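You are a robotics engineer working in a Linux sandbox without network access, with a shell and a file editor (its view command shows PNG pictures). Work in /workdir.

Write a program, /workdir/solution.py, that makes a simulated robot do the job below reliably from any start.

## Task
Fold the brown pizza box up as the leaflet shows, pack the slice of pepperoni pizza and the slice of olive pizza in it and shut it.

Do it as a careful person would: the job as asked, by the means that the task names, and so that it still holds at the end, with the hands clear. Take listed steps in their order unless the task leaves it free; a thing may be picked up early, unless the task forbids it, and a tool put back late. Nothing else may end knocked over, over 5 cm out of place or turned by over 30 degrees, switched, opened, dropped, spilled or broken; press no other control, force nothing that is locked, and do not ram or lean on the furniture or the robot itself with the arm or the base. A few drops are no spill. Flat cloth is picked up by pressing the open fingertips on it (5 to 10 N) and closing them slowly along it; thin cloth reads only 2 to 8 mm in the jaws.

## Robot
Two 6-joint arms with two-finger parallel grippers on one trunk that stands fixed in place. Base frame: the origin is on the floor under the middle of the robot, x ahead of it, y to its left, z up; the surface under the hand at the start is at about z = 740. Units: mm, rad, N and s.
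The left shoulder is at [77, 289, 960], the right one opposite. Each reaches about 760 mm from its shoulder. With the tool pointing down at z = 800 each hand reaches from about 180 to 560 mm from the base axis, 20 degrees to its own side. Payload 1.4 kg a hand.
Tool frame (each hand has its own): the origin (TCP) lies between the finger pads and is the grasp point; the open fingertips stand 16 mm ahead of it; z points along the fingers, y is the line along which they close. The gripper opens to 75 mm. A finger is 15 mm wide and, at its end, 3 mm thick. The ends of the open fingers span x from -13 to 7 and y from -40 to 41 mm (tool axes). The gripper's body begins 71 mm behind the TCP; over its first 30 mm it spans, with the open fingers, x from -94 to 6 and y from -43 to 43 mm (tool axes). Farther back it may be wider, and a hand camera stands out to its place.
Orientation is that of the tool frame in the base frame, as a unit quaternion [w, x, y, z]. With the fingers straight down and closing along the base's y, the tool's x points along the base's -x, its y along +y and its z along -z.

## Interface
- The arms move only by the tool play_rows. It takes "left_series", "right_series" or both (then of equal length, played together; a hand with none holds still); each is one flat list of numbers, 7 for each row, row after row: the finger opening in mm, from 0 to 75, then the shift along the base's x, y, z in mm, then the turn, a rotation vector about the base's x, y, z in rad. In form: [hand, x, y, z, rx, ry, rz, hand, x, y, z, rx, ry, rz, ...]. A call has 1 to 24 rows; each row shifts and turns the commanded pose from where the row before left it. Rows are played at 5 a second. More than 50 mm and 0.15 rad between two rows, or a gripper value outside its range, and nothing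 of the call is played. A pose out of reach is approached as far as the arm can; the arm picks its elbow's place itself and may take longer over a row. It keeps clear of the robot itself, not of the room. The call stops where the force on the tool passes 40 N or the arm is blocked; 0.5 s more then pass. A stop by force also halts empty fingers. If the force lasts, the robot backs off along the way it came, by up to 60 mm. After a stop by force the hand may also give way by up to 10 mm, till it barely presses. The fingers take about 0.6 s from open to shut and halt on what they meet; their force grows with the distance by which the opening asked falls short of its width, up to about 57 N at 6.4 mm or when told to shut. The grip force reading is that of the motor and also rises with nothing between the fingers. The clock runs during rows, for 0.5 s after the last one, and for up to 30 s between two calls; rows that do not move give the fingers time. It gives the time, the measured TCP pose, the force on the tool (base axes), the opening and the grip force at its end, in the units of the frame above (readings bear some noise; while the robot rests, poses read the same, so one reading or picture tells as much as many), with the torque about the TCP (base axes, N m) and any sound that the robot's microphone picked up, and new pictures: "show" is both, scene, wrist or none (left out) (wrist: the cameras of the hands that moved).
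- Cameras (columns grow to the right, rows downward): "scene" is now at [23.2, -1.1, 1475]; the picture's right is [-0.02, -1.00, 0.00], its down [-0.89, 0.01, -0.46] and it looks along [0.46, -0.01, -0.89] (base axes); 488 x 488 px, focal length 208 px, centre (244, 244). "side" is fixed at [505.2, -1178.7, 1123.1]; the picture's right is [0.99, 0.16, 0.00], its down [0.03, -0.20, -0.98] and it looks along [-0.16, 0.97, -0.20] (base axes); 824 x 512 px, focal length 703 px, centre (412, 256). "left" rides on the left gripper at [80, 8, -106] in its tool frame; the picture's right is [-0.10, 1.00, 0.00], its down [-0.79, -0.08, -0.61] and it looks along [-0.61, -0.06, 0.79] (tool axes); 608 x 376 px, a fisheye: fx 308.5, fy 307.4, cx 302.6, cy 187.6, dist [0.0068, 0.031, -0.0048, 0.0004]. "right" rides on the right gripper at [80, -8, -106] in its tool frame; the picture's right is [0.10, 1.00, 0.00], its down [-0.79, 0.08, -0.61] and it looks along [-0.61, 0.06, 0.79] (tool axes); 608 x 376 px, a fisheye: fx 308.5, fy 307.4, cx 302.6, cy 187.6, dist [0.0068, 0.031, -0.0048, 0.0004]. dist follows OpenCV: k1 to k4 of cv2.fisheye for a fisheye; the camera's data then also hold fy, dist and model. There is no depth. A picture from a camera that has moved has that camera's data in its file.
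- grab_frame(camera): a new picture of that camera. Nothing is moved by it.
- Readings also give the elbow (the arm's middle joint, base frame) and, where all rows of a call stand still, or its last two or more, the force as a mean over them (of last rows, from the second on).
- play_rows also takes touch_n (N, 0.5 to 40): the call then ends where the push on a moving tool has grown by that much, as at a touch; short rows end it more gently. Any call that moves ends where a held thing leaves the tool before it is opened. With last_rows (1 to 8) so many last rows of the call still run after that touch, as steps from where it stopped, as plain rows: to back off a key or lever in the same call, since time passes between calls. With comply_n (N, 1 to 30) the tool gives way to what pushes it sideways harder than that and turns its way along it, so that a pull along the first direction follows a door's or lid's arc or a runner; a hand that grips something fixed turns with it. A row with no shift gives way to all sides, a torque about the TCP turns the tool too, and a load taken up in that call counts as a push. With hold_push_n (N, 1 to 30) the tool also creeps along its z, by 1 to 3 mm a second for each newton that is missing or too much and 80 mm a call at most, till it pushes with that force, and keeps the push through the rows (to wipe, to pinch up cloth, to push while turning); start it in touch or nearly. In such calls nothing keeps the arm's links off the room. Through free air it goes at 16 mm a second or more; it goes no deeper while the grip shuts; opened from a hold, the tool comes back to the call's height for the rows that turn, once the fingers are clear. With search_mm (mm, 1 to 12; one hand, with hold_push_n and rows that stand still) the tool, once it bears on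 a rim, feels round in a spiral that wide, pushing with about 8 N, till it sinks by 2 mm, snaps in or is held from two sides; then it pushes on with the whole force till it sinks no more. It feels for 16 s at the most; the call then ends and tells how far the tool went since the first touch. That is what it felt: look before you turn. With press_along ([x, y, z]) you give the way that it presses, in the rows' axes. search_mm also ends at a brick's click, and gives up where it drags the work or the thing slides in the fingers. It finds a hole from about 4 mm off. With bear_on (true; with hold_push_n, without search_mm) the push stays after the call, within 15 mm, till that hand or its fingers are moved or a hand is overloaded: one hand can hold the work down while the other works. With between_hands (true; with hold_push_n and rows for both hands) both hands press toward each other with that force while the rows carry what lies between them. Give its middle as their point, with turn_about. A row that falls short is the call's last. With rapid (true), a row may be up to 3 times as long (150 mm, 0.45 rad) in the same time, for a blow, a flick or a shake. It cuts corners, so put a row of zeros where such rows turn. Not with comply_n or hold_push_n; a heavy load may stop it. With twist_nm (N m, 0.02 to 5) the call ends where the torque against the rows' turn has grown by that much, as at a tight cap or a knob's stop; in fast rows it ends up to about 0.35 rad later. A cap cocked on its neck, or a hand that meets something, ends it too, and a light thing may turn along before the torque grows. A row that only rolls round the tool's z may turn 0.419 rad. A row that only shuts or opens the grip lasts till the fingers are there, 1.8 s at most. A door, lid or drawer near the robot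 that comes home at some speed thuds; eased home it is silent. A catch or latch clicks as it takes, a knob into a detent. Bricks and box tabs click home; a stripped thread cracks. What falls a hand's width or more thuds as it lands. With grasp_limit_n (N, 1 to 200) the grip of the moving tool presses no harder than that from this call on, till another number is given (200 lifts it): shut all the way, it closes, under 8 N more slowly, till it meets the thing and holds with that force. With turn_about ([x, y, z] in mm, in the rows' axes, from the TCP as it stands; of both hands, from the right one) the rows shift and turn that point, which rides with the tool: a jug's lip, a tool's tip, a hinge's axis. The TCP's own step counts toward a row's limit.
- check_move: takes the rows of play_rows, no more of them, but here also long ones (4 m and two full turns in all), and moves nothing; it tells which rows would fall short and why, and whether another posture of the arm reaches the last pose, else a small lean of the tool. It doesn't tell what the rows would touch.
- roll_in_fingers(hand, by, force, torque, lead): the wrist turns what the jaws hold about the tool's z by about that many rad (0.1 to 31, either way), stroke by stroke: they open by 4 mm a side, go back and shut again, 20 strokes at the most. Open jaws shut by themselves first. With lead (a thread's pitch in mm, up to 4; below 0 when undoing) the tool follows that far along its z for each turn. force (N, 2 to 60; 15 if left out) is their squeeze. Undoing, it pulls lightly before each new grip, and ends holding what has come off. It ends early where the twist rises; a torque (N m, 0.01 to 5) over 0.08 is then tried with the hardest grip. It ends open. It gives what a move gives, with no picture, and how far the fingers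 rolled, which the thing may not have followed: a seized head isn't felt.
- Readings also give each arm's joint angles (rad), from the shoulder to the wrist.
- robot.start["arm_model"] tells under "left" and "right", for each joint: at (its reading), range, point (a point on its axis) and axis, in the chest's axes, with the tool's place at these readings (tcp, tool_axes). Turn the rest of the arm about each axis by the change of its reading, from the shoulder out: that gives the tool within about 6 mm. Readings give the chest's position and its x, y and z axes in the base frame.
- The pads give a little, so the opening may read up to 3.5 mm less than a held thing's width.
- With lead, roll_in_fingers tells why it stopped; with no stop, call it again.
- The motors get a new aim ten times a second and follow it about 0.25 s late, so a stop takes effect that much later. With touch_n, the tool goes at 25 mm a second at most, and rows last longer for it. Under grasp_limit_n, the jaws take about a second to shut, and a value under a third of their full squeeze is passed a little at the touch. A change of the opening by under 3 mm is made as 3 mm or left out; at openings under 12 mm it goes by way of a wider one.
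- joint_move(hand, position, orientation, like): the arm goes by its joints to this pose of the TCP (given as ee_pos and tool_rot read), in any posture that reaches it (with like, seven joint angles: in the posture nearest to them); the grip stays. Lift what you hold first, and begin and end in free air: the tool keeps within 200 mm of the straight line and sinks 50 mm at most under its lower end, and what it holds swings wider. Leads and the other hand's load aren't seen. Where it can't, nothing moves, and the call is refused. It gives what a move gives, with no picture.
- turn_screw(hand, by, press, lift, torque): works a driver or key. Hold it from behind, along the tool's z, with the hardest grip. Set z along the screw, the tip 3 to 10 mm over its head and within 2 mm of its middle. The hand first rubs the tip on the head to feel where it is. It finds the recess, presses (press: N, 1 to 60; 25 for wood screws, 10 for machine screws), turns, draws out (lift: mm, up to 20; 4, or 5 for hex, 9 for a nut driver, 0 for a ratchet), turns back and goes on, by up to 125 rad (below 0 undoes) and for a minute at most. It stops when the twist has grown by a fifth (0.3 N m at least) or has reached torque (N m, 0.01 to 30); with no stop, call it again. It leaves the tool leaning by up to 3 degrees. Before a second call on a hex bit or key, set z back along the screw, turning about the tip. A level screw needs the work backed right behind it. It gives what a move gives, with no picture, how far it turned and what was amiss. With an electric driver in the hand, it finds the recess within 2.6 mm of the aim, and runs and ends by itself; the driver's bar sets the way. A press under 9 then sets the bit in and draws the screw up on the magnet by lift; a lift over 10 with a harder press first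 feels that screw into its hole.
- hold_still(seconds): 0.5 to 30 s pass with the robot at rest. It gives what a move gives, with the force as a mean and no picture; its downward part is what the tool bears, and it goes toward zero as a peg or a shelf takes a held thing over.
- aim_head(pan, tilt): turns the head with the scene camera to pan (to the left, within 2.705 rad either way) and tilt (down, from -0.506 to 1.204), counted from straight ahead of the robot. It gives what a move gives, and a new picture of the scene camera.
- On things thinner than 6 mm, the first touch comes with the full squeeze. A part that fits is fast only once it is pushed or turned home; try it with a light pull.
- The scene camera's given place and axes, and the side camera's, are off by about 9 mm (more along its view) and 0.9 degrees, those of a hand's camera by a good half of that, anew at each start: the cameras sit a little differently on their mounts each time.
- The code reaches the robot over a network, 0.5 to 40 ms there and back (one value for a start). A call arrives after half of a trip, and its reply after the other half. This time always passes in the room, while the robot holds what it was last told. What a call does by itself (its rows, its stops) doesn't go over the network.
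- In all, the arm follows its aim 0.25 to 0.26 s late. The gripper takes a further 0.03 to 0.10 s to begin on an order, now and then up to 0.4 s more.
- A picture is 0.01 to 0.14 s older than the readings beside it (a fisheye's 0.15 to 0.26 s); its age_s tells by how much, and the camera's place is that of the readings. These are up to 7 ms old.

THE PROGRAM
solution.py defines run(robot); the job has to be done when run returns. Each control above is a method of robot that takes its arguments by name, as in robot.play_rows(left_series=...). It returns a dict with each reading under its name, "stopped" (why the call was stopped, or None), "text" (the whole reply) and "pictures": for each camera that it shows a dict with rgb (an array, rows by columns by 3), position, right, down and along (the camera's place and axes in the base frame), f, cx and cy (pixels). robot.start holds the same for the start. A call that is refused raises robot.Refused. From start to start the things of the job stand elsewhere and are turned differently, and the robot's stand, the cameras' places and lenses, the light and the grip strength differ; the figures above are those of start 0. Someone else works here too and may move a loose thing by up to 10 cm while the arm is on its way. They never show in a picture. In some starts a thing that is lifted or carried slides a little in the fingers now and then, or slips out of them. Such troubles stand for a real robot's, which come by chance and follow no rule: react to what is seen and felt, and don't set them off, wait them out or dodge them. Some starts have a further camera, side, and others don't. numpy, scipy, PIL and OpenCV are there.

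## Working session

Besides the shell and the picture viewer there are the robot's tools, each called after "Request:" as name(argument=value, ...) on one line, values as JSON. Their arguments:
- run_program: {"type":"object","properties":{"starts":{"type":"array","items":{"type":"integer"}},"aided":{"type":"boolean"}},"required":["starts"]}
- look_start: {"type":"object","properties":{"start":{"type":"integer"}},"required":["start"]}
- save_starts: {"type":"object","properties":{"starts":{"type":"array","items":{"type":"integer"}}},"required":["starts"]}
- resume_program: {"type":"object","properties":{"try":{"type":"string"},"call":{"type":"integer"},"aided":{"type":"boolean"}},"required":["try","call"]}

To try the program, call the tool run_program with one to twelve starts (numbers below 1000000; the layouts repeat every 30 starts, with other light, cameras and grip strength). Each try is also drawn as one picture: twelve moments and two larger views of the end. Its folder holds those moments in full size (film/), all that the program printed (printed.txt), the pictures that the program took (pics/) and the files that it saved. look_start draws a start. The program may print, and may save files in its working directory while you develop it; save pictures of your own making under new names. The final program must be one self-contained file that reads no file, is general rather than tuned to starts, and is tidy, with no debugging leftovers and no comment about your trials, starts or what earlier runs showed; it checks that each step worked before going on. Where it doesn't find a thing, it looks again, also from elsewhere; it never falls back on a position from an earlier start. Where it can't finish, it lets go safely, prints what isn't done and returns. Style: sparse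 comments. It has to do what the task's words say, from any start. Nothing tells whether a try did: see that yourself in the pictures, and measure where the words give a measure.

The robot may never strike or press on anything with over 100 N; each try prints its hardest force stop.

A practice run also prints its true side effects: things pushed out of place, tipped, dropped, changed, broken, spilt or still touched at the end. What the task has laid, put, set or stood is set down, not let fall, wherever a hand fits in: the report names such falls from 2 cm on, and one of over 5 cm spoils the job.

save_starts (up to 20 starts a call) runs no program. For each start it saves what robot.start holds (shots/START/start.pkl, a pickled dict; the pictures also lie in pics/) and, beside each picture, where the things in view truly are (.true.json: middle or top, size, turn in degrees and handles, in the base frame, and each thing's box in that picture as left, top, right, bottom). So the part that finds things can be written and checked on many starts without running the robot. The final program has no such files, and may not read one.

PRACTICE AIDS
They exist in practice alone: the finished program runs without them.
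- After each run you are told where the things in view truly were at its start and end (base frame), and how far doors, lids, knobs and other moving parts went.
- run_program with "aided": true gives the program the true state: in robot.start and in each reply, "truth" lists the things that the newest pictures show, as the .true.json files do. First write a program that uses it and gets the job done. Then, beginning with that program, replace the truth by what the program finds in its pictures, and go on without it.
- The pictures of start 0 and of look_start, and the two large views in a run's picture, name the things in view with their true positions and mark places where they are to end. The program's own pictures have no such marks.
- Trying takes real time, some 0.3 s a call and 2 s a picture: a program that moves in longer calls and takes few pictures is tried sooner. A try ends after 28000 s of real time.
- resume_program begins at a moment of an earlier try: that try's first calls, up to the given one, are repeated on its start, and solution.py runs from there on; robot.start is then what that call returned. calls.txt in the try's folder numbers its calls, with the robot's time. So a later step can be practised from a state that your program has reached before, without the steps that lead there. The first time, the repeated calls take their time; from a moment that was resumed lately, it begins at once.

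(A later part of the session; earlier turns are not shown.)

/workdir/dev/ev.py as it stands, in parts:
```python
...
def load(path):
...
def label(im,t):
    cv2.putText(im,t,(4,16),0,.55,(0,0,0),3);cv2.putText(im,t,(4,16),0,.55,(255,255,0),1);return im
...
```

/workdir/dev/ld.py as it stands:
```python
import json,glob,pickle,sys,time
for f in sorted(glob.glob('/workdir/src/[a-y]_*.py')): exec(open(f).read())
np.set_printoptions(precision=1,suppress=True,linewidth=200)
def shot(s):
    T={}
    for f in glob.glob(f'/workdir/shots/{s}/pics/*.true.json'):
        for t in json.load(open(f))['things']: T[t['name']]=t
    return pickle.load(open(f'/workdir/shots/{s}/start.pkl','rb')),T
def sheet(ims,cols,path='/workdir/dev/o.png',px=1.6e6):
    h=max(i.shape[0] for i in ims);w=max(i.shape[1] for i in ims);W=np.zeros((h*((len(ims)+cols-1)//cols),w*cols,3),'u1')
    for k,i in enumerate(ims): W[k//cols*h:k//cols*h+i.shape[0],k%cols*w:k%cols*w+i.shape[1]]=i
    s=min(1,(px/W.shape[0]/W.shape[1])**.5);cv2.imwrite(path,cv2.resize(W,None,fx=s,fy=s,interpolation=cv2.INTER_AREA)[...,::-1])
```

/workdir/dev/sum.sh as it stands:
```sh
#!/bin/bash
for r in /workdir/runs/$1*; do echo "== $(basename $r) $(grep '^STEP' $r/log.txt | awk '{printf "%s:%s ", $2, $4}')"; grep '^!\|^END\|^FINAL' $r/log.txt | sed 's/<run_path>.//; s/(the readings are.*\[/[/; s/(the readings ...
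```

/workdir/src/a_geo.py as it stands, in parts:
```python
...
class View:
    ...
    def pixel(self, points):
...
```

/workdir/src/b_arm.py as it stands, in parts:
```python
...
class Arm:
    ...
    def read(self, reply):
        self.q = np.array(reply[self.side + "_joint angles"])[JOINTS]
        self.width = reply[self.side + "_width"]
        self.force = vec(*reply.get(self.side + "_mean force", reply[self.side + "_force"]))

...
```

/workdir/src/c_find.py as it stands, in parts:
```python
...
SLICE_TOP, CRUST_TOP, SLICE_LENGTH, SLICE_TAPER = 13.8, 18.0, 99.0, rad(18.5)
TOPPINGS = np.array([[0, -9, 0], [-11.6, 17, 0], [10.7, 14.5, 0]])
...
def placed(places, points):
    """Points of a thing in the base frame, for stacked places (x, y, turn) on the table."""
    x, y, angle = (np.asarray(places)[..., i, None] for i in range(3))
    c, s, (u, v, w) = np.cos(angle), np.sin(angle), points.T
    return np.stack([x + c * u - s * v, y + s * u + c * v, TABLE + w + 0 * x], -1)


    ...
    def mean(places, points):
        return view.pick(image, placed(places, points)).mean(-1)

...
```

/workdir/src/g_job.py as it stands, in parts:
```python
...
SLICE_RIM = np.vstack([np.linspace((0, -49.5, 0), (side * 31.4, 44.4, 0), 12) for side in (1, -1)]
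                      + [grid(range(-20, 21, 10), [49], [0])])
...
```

Request:
run_program(starts=[60,65,76,78,75,66], aided=true)

```text
start 60: the program ran to its end; ended at 2125 s after 1082 calls; force stops 0; side effects: none; picture: runs/069_start60/film.png
truly, at the start (base frame, mm): brown pizza box middle [296.0, 130.0, 741.0], turned 28.0 degrees; slice of pepperoni pizza middle [340.0, -265.0, 761.0], turned -134.0 degrees; brown pizza box inside top [295.0, 132.0, 743.0], turned 28.0 degrees; slice of olive pizza middle [399.0, -175.0, 761.0], turned 48.0 degrees; brown pizza box front wall middle [349.0, 27.0, 741.0], turned to -0.0 degrees (shut 90.0, open 0.0); brown pizza box wall top middle [362.0, 3.0, 741.0], turned to -0.0 degrees (shut 90.0, open 0.0); brown pizza box right side middle [394.0, 181.0, 741.0], turned to 0.0 degrees (shut 90.0, open 0.0); brown pizza box left side middle [198.0, 79.0, 741.0], turned to 0.0 degrees (shut 90.0, open 0.0); brown pizza box inner wall middle [375.0, -21.0, 741.0], turned to 0.0 degrees (shut 90.0, open 0.0); brown pizza box right front ear middle [448.0, 77.0, 741.0], turned to -0.0 degrees (shut 90.0, open 0.0); brown pizza box left front ear middle [252.0, -25.0, 741.0], turned to -0.0 degrees (shut 90.0, open 0.0); brown pizza box back wall middle [242.0, 233.0, 741.0], turned to -0.0 degrees (shut 90.0, open 0.0); brown pizza box right back ear middle [341.0, 283.0, 741.0], turned to 0.0 degrees (shut 90.0, open 0.0); brown pizza box left back ear middle [145.0, 181.0, 741.0], turned to 0.0 degrees (shut 90.0, open 0.0); brown pizza box lid middle [191.0, 331.0, 741.0], turned to -0.0 degrees (shut 90.0, open 0.0); brown pizza box right lid wing middle [279.0, 380.0, 741.0],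 turned to 0.0 degrees (shut 90.0, open 0.0)
truly, at the end (base frame, mm): brown pizza box middle [302.0, 98.0, 741.0], turned 3.0 degrees; slice of pepperoni pizza middle [305.0, 145.0, 752.0], turned -119.0 degrees; brown pizza box inside top [302.0, 100.0, 743.0], turned 3.0 degrees; slice of olive pizza middle [295.0, 67.0, 752.0], turned 64.0 degrees; brown pizza box left back ear middle [238.0, 184.0, 766.0], turned to 89.4 degrees (shut 90.0, open 0.0); brown pizza box back wall middle [298.0, 191.0, 766.0], turned to 87.5 degrees (shut 90.0, open 0.0); brown pizza box right back ear middle [357.0, 190.0, 765.0], turned to 89.4 degrees (shut 90.0, open 0.0); wooden serving board middle [370.0, -220.0, 746.0], turned -34.0 degrees; brown pizza box lid middle [302.0, 105.0, 786.0], turned to 94.7 degrees (shut 90.0, open 0.0); brown pizza box left lid wing middle [221.0, 99.0, 767.0], turned to 92.1 degrees (shut 90.0, open 0.0); brown pizza box left side middle [215.0, 94.0, 766.0], turned to 89.6 degrees (shut 90.0, open 0.0)
truly, parts that move: brown pizza box front wall turns from 90 (shut) to 0 (open) degrees: -0 at the start, -0.2 to 91.4 on the way, 89.4 at the end; brown pizza box wall top turns from 90 (shut) to 0 (open) degrees: -0 at the start, -0.3 to 98.6 on the way, 90.5 at the end; brown pizza box right side turns from 90 (shut) to 0 (open) degrees: 0 at the start, 0 to 140.4 on the way, 90 at the end; brown pizza box left side turns from 90 (shut) to 0 (open) degrees: 0 at the start, 0 to 124 on the way, 89.6 at the end; brown pizza box inner wall turns from 90 (shut) to 0 (open) degrees: 0 at the start, 0 to 110.8 on the way, 88.7 at the end; brown pizza box right front ear turns from 90 (shut) to 0 (open) degrees: -0 at the start, -11.9 to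 172 on the way, 89.6 at the end; brown pizza box left front ear turns from 90 (shut) to 0 (open) degrees: -0 at the start, -0 to 171.7 on the way, 89.6 at the end; brown pizza box back wall turns from 90 (shut) to 0 (open) degrees: -0 at the start, -1 to 90.5 on the way, 87.5 at the end

start 65: the program ran to its end; ended at 1850 s after 919 calls; force stops 0; side effects: none; picture: runs/069_start65/film.png
truly, at the start (base frame, mm): brown pizza box middle [442.0, 63.0, 741.0], turned -17.0 degrees; slice of pepperoni pizza middle [369.0, -365.0, 761.0], turned -105.0 degrees; brown pizza box inside top [443.0, 64.0, 743.0], turned -17.0 degrees; slice of olive pizza middle [377.0, -258.0, 761.0], turned 77.0 degrees; wooden serving board middle [373.0, -312.0, 746.0], turned -5.0 degrees; brown pizza box left lid wing middle [413.0, 312.0, 741.0], turned to 0.0 degrees (shut 90.0, open 0.0); brown pizza box left back ear middle [371.0, 205.0, 741.0], turned to 0.0 degrees (shut 90.0, open 0.0); brown pizza box inner wall middle [393.0, -100.0, 741.0], turned to 0.0 degrees (shut 90.0, open 0.0); brown pizza box wall top middle [400.0, -74.0, 741.0], turned to -0.0 degrees (shut 90.0, open 0.0); brown pizza box lid middle [509.0, 279.0, 741.0], turned to 0.0 degrees (shut 90.0, open 0.0); brown pizza box lid flap middle [540.0, 380.0, 741.0], turned to 0.0 degrees (shut 90.0, open 0.0); brown pizza box left front ear middle [302.0, -17.0, 741.0], turned to -0.0 degrees (shut 90.0, open 0.0); brown pizza box front wall middle [409.0, -48.0, 741.0], turned to -0.0 degrees (shut 90.0, open 0.0); brown pizza box back wall middle [476.0, 173.0, 741.0], turned to -0.0 degrees (shut 90.0, open 0.0); brown pizza box right front ear middle [514.0, -82.0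, 741.0], turned to -0.0 degrees (shut 90.0, open 0.0); brown pizza box left side middle [337.0, 95.0, 741.0], turned to 0.0 degrees (shut 90.0, open 0.0)
truly, at the end (base frame, mm): brown pizza box middle [341.0, 79.0, 741.0], turned -7.0 degrees; slice of pepperoni pizza middle [349.0, 122.0, 752.0], turned -127.0 degrees; brown pizza box inside top [341.0, 81.0, 743.0], turned -7.0 degrees; slice of olive pizza middle [330.0, 53.0, 752.0], turned 53.0 degrees; wooden serving board middle [373.0, -312.0, 746.0], turned -5.0 degrees; brown pizza box left back ear middle [292.0, 174.0, 766.0], turned to 89.4 degrees (shut 90.0, open 0.0); brown pizza box back wall middle [352.0, 171.0, 766.0], turned to 87.5 degrees (shut 90.0, open 0.0); brown pizza box right back ear middle [410.0, 160.0, 766.0], turned to 89.4 degrees (shut 90.0, open 0.0); brown pizza box left lid wing middle [261.0, 94.0, 767.0], turned to 93.5 degrees (shut 90.0, open 0.0)
truly, parts that move: brown pizza box left lid wing turns from 90 (shut) to 0 (open) degrees: 0 at the start, 0 to 172 on the way, 93.5 at the end; brown pizza box left back ear turns from 90 (shut) to 0 (open) degrees: 0 at the start, -0.2 to 172 on the way, 89.4 at the end; brown pizza box inner wall turns from 90 (shut) to 0 (open) degrees: 0 at the start, 0 to 109.2 on the way, 88.7 at the end; brown pizza box wall top turns from 90 (shut) to 0 (open) degrees: -0 at the start, -0.2 to 98.2 on the way, 90.4 at the end; brown pizza box lid turns from 90 (shut) to 0 (open) degrees: 0 at the start, -5.7 to 94.7 on the way, 94.7 at the end; brown pizza box lid flap turns from 90 (shut) to 0 (open) degrees: 0 at the start, 0 to 114.7 on the way, 85 at the end; brown pizza box left front ear turns from 90 (shut) to 0 (open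) degrees: -0 at the start, -0.2 to 172 on the way, 89.6 at the end; brown pizza box front wall turns from 90 (shut) to 0 (open) degrees: -0 at the start, -0 to 91.2 on the way, 89.4 at the end

start 76: the program ran to its end; ended at 2146 s after 1083 calls; force stops 0; side effects: none; picture: runs/069_start76/film.png
truly, at the start (base frame, mm): brown pizza box middle [448.0, 253.0, 741.0], turned 43.0 degrees; slice of pepperoni pizza middle [639.0, -81.0, 761.0], turned 34.0 degrees; brown pizza box inside top [447.0, 254.0, 743.0], turned 43.0 degrees; slice of olive pizza middle [563.0, -156.0, 761.0], turned -144.0 degrees; brown pizza box left side middle [367.0, 178.0, 741.0], turned to 0.0 degrees (shut 90.0, open 0.0); brown pizza box left back ear middle [289.0, 262.0, 741.0], turned to 0.0 degrees (shut 90.0, open 0.0); brown pizza box back wall middle [369.0, 338.0, 741.0], turned to -0.0 degrees (shut 90.0, open 0.0); brown pizza box left front ear middle [447.0, 92.0, 741.0], turned to -0.0 degrees (shut 90.0, open 0.0); brown pizza box front wall middle [527.0, 168.0, 741.0], turned to -0.0 degrees (shut 90.0, open 0.0); brown pizza box left lid wing middle [218.0, 353.0, 741.0], turned to 0.0 degrees (shut 90.0, open 0.0); brown pizza box wall top middle [545.0, 148.0, 741.0], turned to -0.0 degrees (shut 90.0, open 0.0); brown pizza box lid middle [294.0, 419.0, 741.0], turned to -0.0 degrees (shut 90.0, open 0.0); brown pizza box right side middle [529.0, 329.0, 741.0], turned to -0.0 degrees (shut 90.0, open 0.0); brown pizza box right back ear middle [450.0, 413.0, 741.0], turned to 0.0 degrees (shut 90.0, open 0.0); brown pizza box inner wall middle [564.0, 129.0, 741.0], turned to 0.0 degrees (shut 90.0, open 0.0); brown pizza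 box right front ear middle [609.0, 243.0, 741.0], turned to -0.0 degrees (shut 90.0, open 0.0)
truly, at the end (base frame, mm): brown pizza box middle [348.0, 113.0, 741.0], turned -17.0 degrees; slice of pepperoni pizza middle [639.0, -81.0, 761.0], turned 34.0 degrees; brown pizza box inside top [348.0, 115.0, 743.0], turned -17.0 degrees; slice of olive pizza middle [537.0, -155.0, 761.0], turned -145.0 degrees; brown pizza box left lid wing middle [333.0, 342.0, 806.0], turned to 93.3 degrees (shut 90.0, open 0.0); brown pizza box lid flap middle [436.0, 401.0, 837.0], turned to 62.8 degrees (shut 90.0, open 0.0); brown pizza box lid middle [412.0, 322.0, 788.0], turned to 0.4 degrees (shut 90.0, open 0.0); brown pizza box left back ear middle [317.0, 215.0, 766.0], turned to 89.0 degrees (shut 90.0, open 0.0); brown pizza box right lid wing middle [489.0, 295.0, 806.0], turned to 90.6 degrees (shut 90.0, open 0.0); brown pizza box back wall middle [381.0, 222.0, 750.0], turned to 19.8 degrees (shut 90.0, open 0.0); brown pizza box left side middle [265.0, 138.0, 766.0], turned to 89.1 degrees (shut 90.0, open 0.0); brown pizza box right back ear middle [431.0, 181.0, 766.0], turned to 89.1 degrees (shut 90.0, open 0.0)
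truly, parts that move: brown pizza box left side turns from 90 (shut) to 0 (open) degrees: 0 at the start, 0 to 136.4 on the way, 89.1 at the end; brown pizza box left back ear turns from 90 (shut) to 0 (open) degrees: 0 at the start, -3.4 to 172 on the way, 89 at the end; brown pizza box back wall turns from 90 (shut) to 0 (open) degrees: -0 at the start, -0.6 to 79.6 on the way, 19.8 at the end; brown pizza box left front ear turns from 90 (shut) to 0 (open) degrees: -0 at the start, -3.4 to 170.1 on the way, 89.6 at the end; brown pizza box front wall turns from 90 (shut) to 0 (open) degrees: -0 at the start, -0.2 to 90.8 on the way, 89.4 at the end; brown pizza box left lid wing turns from 90 (shut) to 0 (open) degrees: 0 at the start, 0 to 172 on the way, 93.3 at the end; brown pizza box wall top turns from 90 (shut) to 0 (open) degrees: -0 at the start, -0.2 to 97.5 on the way, 89.1 at the end; brown pizza box lid turns from 90 (shut) to 0 (open) degrees: -0 at the start, -8.6 to 0.7 on the way, 0.4 at the end

start 78: the program ran to its end; ended at 2219 s after 1205 calls; force stops 0; side effects: none; picture: runs/069_start78/film.png
truly, at the start (base frame, mm): brown pizza box middle [485.0, 266.0, 741.0], turned 3.0 degrees; slice of pepperoni pizza middle [534.0, -118.0, 761.0], turned 172.0 degrees; brown pizza box inside top [485.0, 268.0, 743.0], turned 3.0 degrees; slice of olive pizza middle [641.0, -112.0, 761.0], turned -6.0 degrees; brown pizza box left side middle [375.0, 262.0, 741.0], turned to 0.0 degrees (shut 90.0, open 0.0); brown pizza box left front ear middle [380.0, 144.0, 741.0], turned to -0.0 degrees (shut 90.0, open 0.0); brown pizza box left back ear middle [370.0, 377.0, 741.0], turned to 0.0 degrees (shut 90.0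, open 0.0); brown pizza box front wall middle [490.0, 151.0, 741.0], turned to -0.0 degrees (shut 90.0, open 0.0); brown pizza box wall top middle [492.0, 123.0, 741.0], turned to -0.0 degrees (shut 90.0, open 0.0); brown pizza box back wall middle [480.0, 382.0, 741.0], turned to -0.0 degrees (shut 90.0, open 0.0); brown pizza box inner wall middle [493.0, 97.0, 741.0], turned to 0.0 degrees (shut 90.0, open 0.0); brown pizza box left lid wing middle [374.0, 491.0, 741.0], turned to 0.0 degrees (shut 90.0, open 0.0); brown pizza box right side middle [596.0, 271.0, 741.0], turned to 0.0 degrees (shut 90.0, open 0.0); brown pizza box lid middle [475.0, 493.0, 741.0], turned to 0.0 degrees (shut 90.0, open 0.0); brown pizza box right front ear middle [601.0, 154.0, 741.0], turned to -0.0 degrees (shut 90.0, open 0.0); brown pizza box right back ear middle [590.0, 387.0, 741.0], turned to 0.0 degrees (shut 90.0, open 0.0)
truly, at the end (base frame, mm): brown pizza box middle [388.0, 72.0, 741.0], turned -5.0 degrees; slice of pepperoni pizza middle [357.0, 58.0, 752.0], turned -155.0 degrees; brown pizza box inside top [388.0, 74.0, 743.0], turned -5.0 degrees; slice of olive pizza middle [545.0, -131.0, 761.0], turned 7.0 degrees; brown pizza box lid flap middle [414.0, 370.0, 842.0], turned to 60.8 degrees (shut 90.0, open 0.0); brown pizza box left lid wing middle [326.0, 291.0, 809.0], turned to 92.7 degrees (shut 90.0, open 0.0); brown pizza box lid middle [407.0, 288.0, 790.0], turned to 2.6 degrees (shut 90.0, open 0.0); brown pizza box right lid wing middle [488.0, 277.0, 809.0], turned to 90.3 degrees (shut 90.0, open 0.0); brown pizza box left back ear middle [336.0, 165.0, 766.0], turned to 89.7 degrees (shut 90.0, open 0.0); brown pizza box back wall middle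 [398.0, 186.0, 750.0], turned to 19.6 degrees (shut 90.0, open 0.0); brown pizza box right back ear middle [455.0, 155.0, 766.0], turned to 89.2 degrees (shut 90.0, open 0.0)
truly, parts that move: brown pizza box left side turns from 90 (shut) to 0 (open) degrees: 0 at the start, 0 to 131.3 on the way, 89.3 at the end; brown pizza box left front ear turns from 90 (shut) to 0 (open) degrees: -0 at the start, -0.1 to 171.8 on the way, 89.6 at the end; brown pizza box left back ear turns from 90 (shut) to 0 (open) degrees: 0 at the start, 0 to 172 on the way, 89.7 at the end; brown pizza box front wall turns from 90 (shut) to 0 (open) degrees: -0 at the start, -0 to 90.9 on the way, 89.4 at the end; brown pizza box wall top turns from 90 (shut) to 0 (open) degrees: -0 at the start, -0.2 to 97.4 on the way, 90.1 at the end; brown pizza box back wall turns from 90 (shut) to 0 (open) degrees: -0 at the start, -0.7 to 76.8 on the way, 19.6 at the end; brown pizza box inner wall turns from 90 (shut) to 0 (open) degrees: 0 at the start, 0 to 107.2 on the way, 89 at the end; brown pizza box left lid wing turns from 90 (shut) to 0 (open) degrees: 0 at the start, 0 to 172 on the way, 92.7 at the end

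start 75: the program ran to its end; ended at 886 s after 352 calls; force stops 0; side effects: none; picture: runs/069_start75/film.png
truly, at the start (base frame, mm): brown pizza box middle [370.0, 255.0, 741.0], turned 7.0 degrees; slice of pepperoni pizza middle [356.0, -62.0, 761.0], turned -170.0 degrees; brown pizza box inside top [370.0, 257.0, 743.0], turned 7.0 degrees; slice of olive pizza middle [456.0, -24.0, 761.0], turned 12.0 degrees; brown pizza box back wall middle [356.0, 370.0, 741.0], turned to -0.0 degrees (shut 90.0, open 0.0); brown pizza box left back ear middle [246.0, 356.0, 741.0], turned to 0.0 degrees (shut 90.0, open 0.0); brown pizza box left side middle [261.0, 241.0, 741.0], turned to 0.0 degrees (shut 90.0, open 0.0); brown pizza box lid middle [342.0, 480.0, 741.0], turned to 0.0 degrees (shut 90.0, open 0.0); brown pizza box left lid wing middle [242.0, 470.0, 741.0], turned to 0.0 degrees (shut 90.0, open 0.0); brown pizza box right back ear middle [465.0, 383.0, 741.0], turned to 0.0 degrees (shut 90.0, open 0.0); brown pizza box right side middle [480.0, 269.0, 741.0], turned to 0.0 degrees (shut 90.0, open 0.0); brown pizza box front wall middle [385.0, 140.0, 741.0], turned to -0.0 degrees (shut 90.0, open 0.0); brown pizza box left front ear middle [275.0, 125.0, 741.0], turned to -0.0 degrees (shut 90.0, open 0.0); brown pizza box right lid wing middle [442.0, 495.0, 741.0], turned to 0.0 degrees (shut 90.0, open 0.0); brown pizza box wall top middle [388.0, 113.0, 741.0], turned to -0.0 degrees (shut 90.0, open 0.0); brown pizza box lid flap middle [329.0, 585.0, 741.0], turned to 0.0 degrees (shut 90.0, open 0.0)
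truly, at the end (base frame, mm): brown pizza box middle [368.0, 263.0, 742.0], turned 7.0 degrees; slice of pepperoni pizza middle [356.0, -62.0, 761.0], turned -170.0 degrees; brown pizza box inside top [368.0, 265.0, 743.0], turned 7.0 degrees; slice of olive pizza middle [456.0, -24.0, 761.0], turned 12.0 degrees; brown pizza box left lid wing middle [239.0, 478.0, 742.0], turned to 0.0 degrees (shut 90.0, open 0.0); brown pizza box left back ear middle [256.0, 365.0, 763.0], turned to 0.0 degrees (shut 90.0, open 0.0); brown pizza box lid middle [339.0, 487.0, 741.0], turned to 0.0 degrees (shut 90.0, open 0.0); brown pizza box lid flap middle [325.0, 593.0, 742.0], turned to 0.0 degrees (shut 90.0, open 0.0); brown pizza box back wall middle [353.0, 378.0, 742.0], turned to -0.0 degrees (shut 90.0, open 0.0); brown pizza box right lid wing middle [438.0, 504.0, 742.0], turned to 0.1 degrees (shut 90.0, open 0.0); brown pizza box right back ear middle [444.0, 389.0, 765.0], turned to -0.0 degrees (shut 90.0, open 0.0); brown pizza box left side middle [271.0, 250.0, 763.0], turned to 61.2 degrees (shut 90.0, open 0.0); brown pizza box right side middle [459.0, 275.0, 765.0], turned to 77.7 degrees (shut 90.0, open 0.0); brown pizza box left front ear middle [300.0, 141.0, 771.0], turned to 36.2 degrees (shut 90.0, open 0.0); brown pizza box right front ear middle [442.0, 184.0, 771.0], turned to 90.6 degrees (shut 90.0, open 0.0); pizza box leaflet middle [645.0, 423.0, 873.0], turned -83.0 degrees
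truly, parts that move: brown pizza box back wall turns from 90 (shut) to 0 (open) degrees: -0 at the start, -0.7 to -0 on the way, -0 at the end; brown pizza box left back ear turns from 90 (shut) to 0 (open) degrees: 0 at the start, 0 to 0 on the way, 0 at the end; brown pizza box left side turns from 90 (shut) to 0 (open) degrees: 0 at the start, 0 to 128.7 on the way, 61.2 at the end; brown pizza box lid turns from 90 (shut) to 0 (open) degrees: 0 at the start, 0 to 0.1 on the way, 0 at the end; brown pizza box left lid wing turns from 90 (shut) to 0 (open) degrees: 0 at the start, 0 to 0 on the way, 0 at the end; brown pizza box right back ear turns from 90 (shut) to 0 (open) degrees: 0 at the start, -9.1 to 0 on the way, -0 at the end; brown pizza box right side turns from 90 (shut) to 0 (open) degrees: 0 at the start, 0 to 139.5 on the way, 77.7 at the end; brown pizza box front wall turns from 90 (shut) to 0 (open) degrees: -0 at the start, -0 to 0.5 on the way, 0 at the end

start 66: the program ran to its end; ended at 3050 s after 1362 calls; force stops 0; side effects: pizza olive was dropped, not set down; slice of olive pizza was let fall 8 cm into its place; picture: runs/069_start66/film.png
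truly, at the start (base frame, mm): brown pizza box middle [370.0, 223.0, 741.0], turned 8.0 degrees; slice of pepperoni pizza middle [453.0, -179.0, 761.0], turned -95.0 degrees; brown pizza box inside top [370.0, 224.0, 743.0], turned 8.0 degrees; slice of olive pizza middle [442.0, -72.0, 761.0], turned 87.0 degrees; brown pizza box front wall middle [385.0, 108.0, 741.0], turned to -0.0 degrees (shut 90.0, open 0.0); brown pizza box wall top middle [389.0, 81.0, 741.0], turned to -0.0 degrees (shut 90.0, open 0.0); brown pizza box left side middle [260.0, 208.0, 741.0], turned to 0.0 degrees (shut 90.0, open 0.0); brown pizza box left front ear middle [276.0, 92.0, 741.0], turned to -0.0 degrees (shut 90.0, open 0.0); brown pizza box inner wall middle [392.0, 54.0, 741.0], turned to 0.0 degrees (shut 90.0, open 0.0); brown pizza box right side middle [480.0, 237.0, 741.0], turned to 0.0 degrees (shut 90.0, open 0.0); brown pizza box right front ear middle [495.0, 121.0, 741.0], turned to -0.0 degrees (shut 90.0, open 0.0); brown pizza box back wall middle [355.0, 337.0, 741.0], turned to -0.0 degrees (shut 90.0, open 0.0); brown pizza box left back ear middle [245.0, 322.0, 741.0], turned to 0.0 degrees (shut 90.0, open 0.0); brown pizza box right back ear middle [464.0, 351.0, 741.0], turned to 0.0 degrees (shut 90.0, open 0.0); brown pizza box lid middle [340.0, 447.0, 741.0], turned to 0.0 degrees (shut 90.0, open 0.0); brown pizza box left lid wing middle [240.0, 437.0, 741.0], turned to 0.0 degrees (shut 90.0, open 0.0)
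truly, at the end (base frame, mm): brown pizza box middle [391.0, 146.0, 741.0], turned 12.0 degrees; slice of pepperoni pizza middle [453.0, -179.0, 761.0], turned -95.0 degrees; brown pizza box inside top [391.0, 148.0, 743.0], turned 12.0 degrees; slice of olive pizza middle [402.0, 139.0, 752.0], turned 68.0 degrees; brown pizza box lid flap middle [330.0, 442.0, 838.0], turned to 60.0 degrees (shut 90.0, open 0.0); brown pizza box left lid wing middle [268.0, 339.0, 808.0], turned to 92.8 degrees (shut 90.0, open 0.0); brown pizza box lid middle [347.0, 359.0, 789.0], turned to -1.4 degrees (shut 90.0, open 0.0); brown pizza box right lid wing middle [428.0, 372.0, 808.0], turned to 90.6 degrees (shut 90.0, open 0.0); brown pizza box back wall middle [368.0, 258.0, 750.0], turned to 21.6 degrees (shut 90.0, open 0.0); brown pizza box left back ear middle [315.0, 219.0, 766.0], turned to 92.1 degrees (shut 90.0, open 0.0); brown pizza box right back ear middle [431.0, 245.0, 765.0], turned to 89.8 degrees (shut 90.0, open 0.0); brown pizza box left side middle [306.0, 128.0, 766.0], turned to 89.2 degrees (shut 90.0, open 0.0); brown pizza box right side middle [476.0, 164.0, 766.0], turned to 90.3 degrees (shut 90.0, open 0.0)
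truly, parts that move: brown pizza box front wall turns from 90 (shut) to 0 (open) degrees: -0 at the start, -0 to 90.6 on the way, 89.4 at the end; brown pizza box wall top turns from 90 (shut) to 0 (open) degrees: -0 at the start, -0.2 to 98.3 on the way, 90.3 at the end; brown pizza box left side turns from 90 (shut) to 0 (open) degrees: 0 at the start, 0 to 137.4 on the way, 89.2 at the end; brown pizza box left front ear turns from 90 (shut) to 0 (open) degrees: -0 at the start, -5.7 to 169.4 on the way, 89.6 at the end; brown pizza box inner wall turns from 90 (shut) to 0 (open) degrees: 0 at the start, 0 to 110.2 on the way, 88.9 at the end; brown pizza box right side turns from 90 (shut) to 0 (open) degrees: 0 at the start, 0 to 139.1 on the way, 90.3 at the end; brown pizza box right front ear turns from 90 (shut) to 0 (open) degrees: -0 at the start, -8.4 to 172 on the way, 89.6 at the end; brown pizza box back wall turns from 90 (shut) to 0 (open) degrees: -0 at the start, -1 to 75.5 on the way, 21.6 at the end
```

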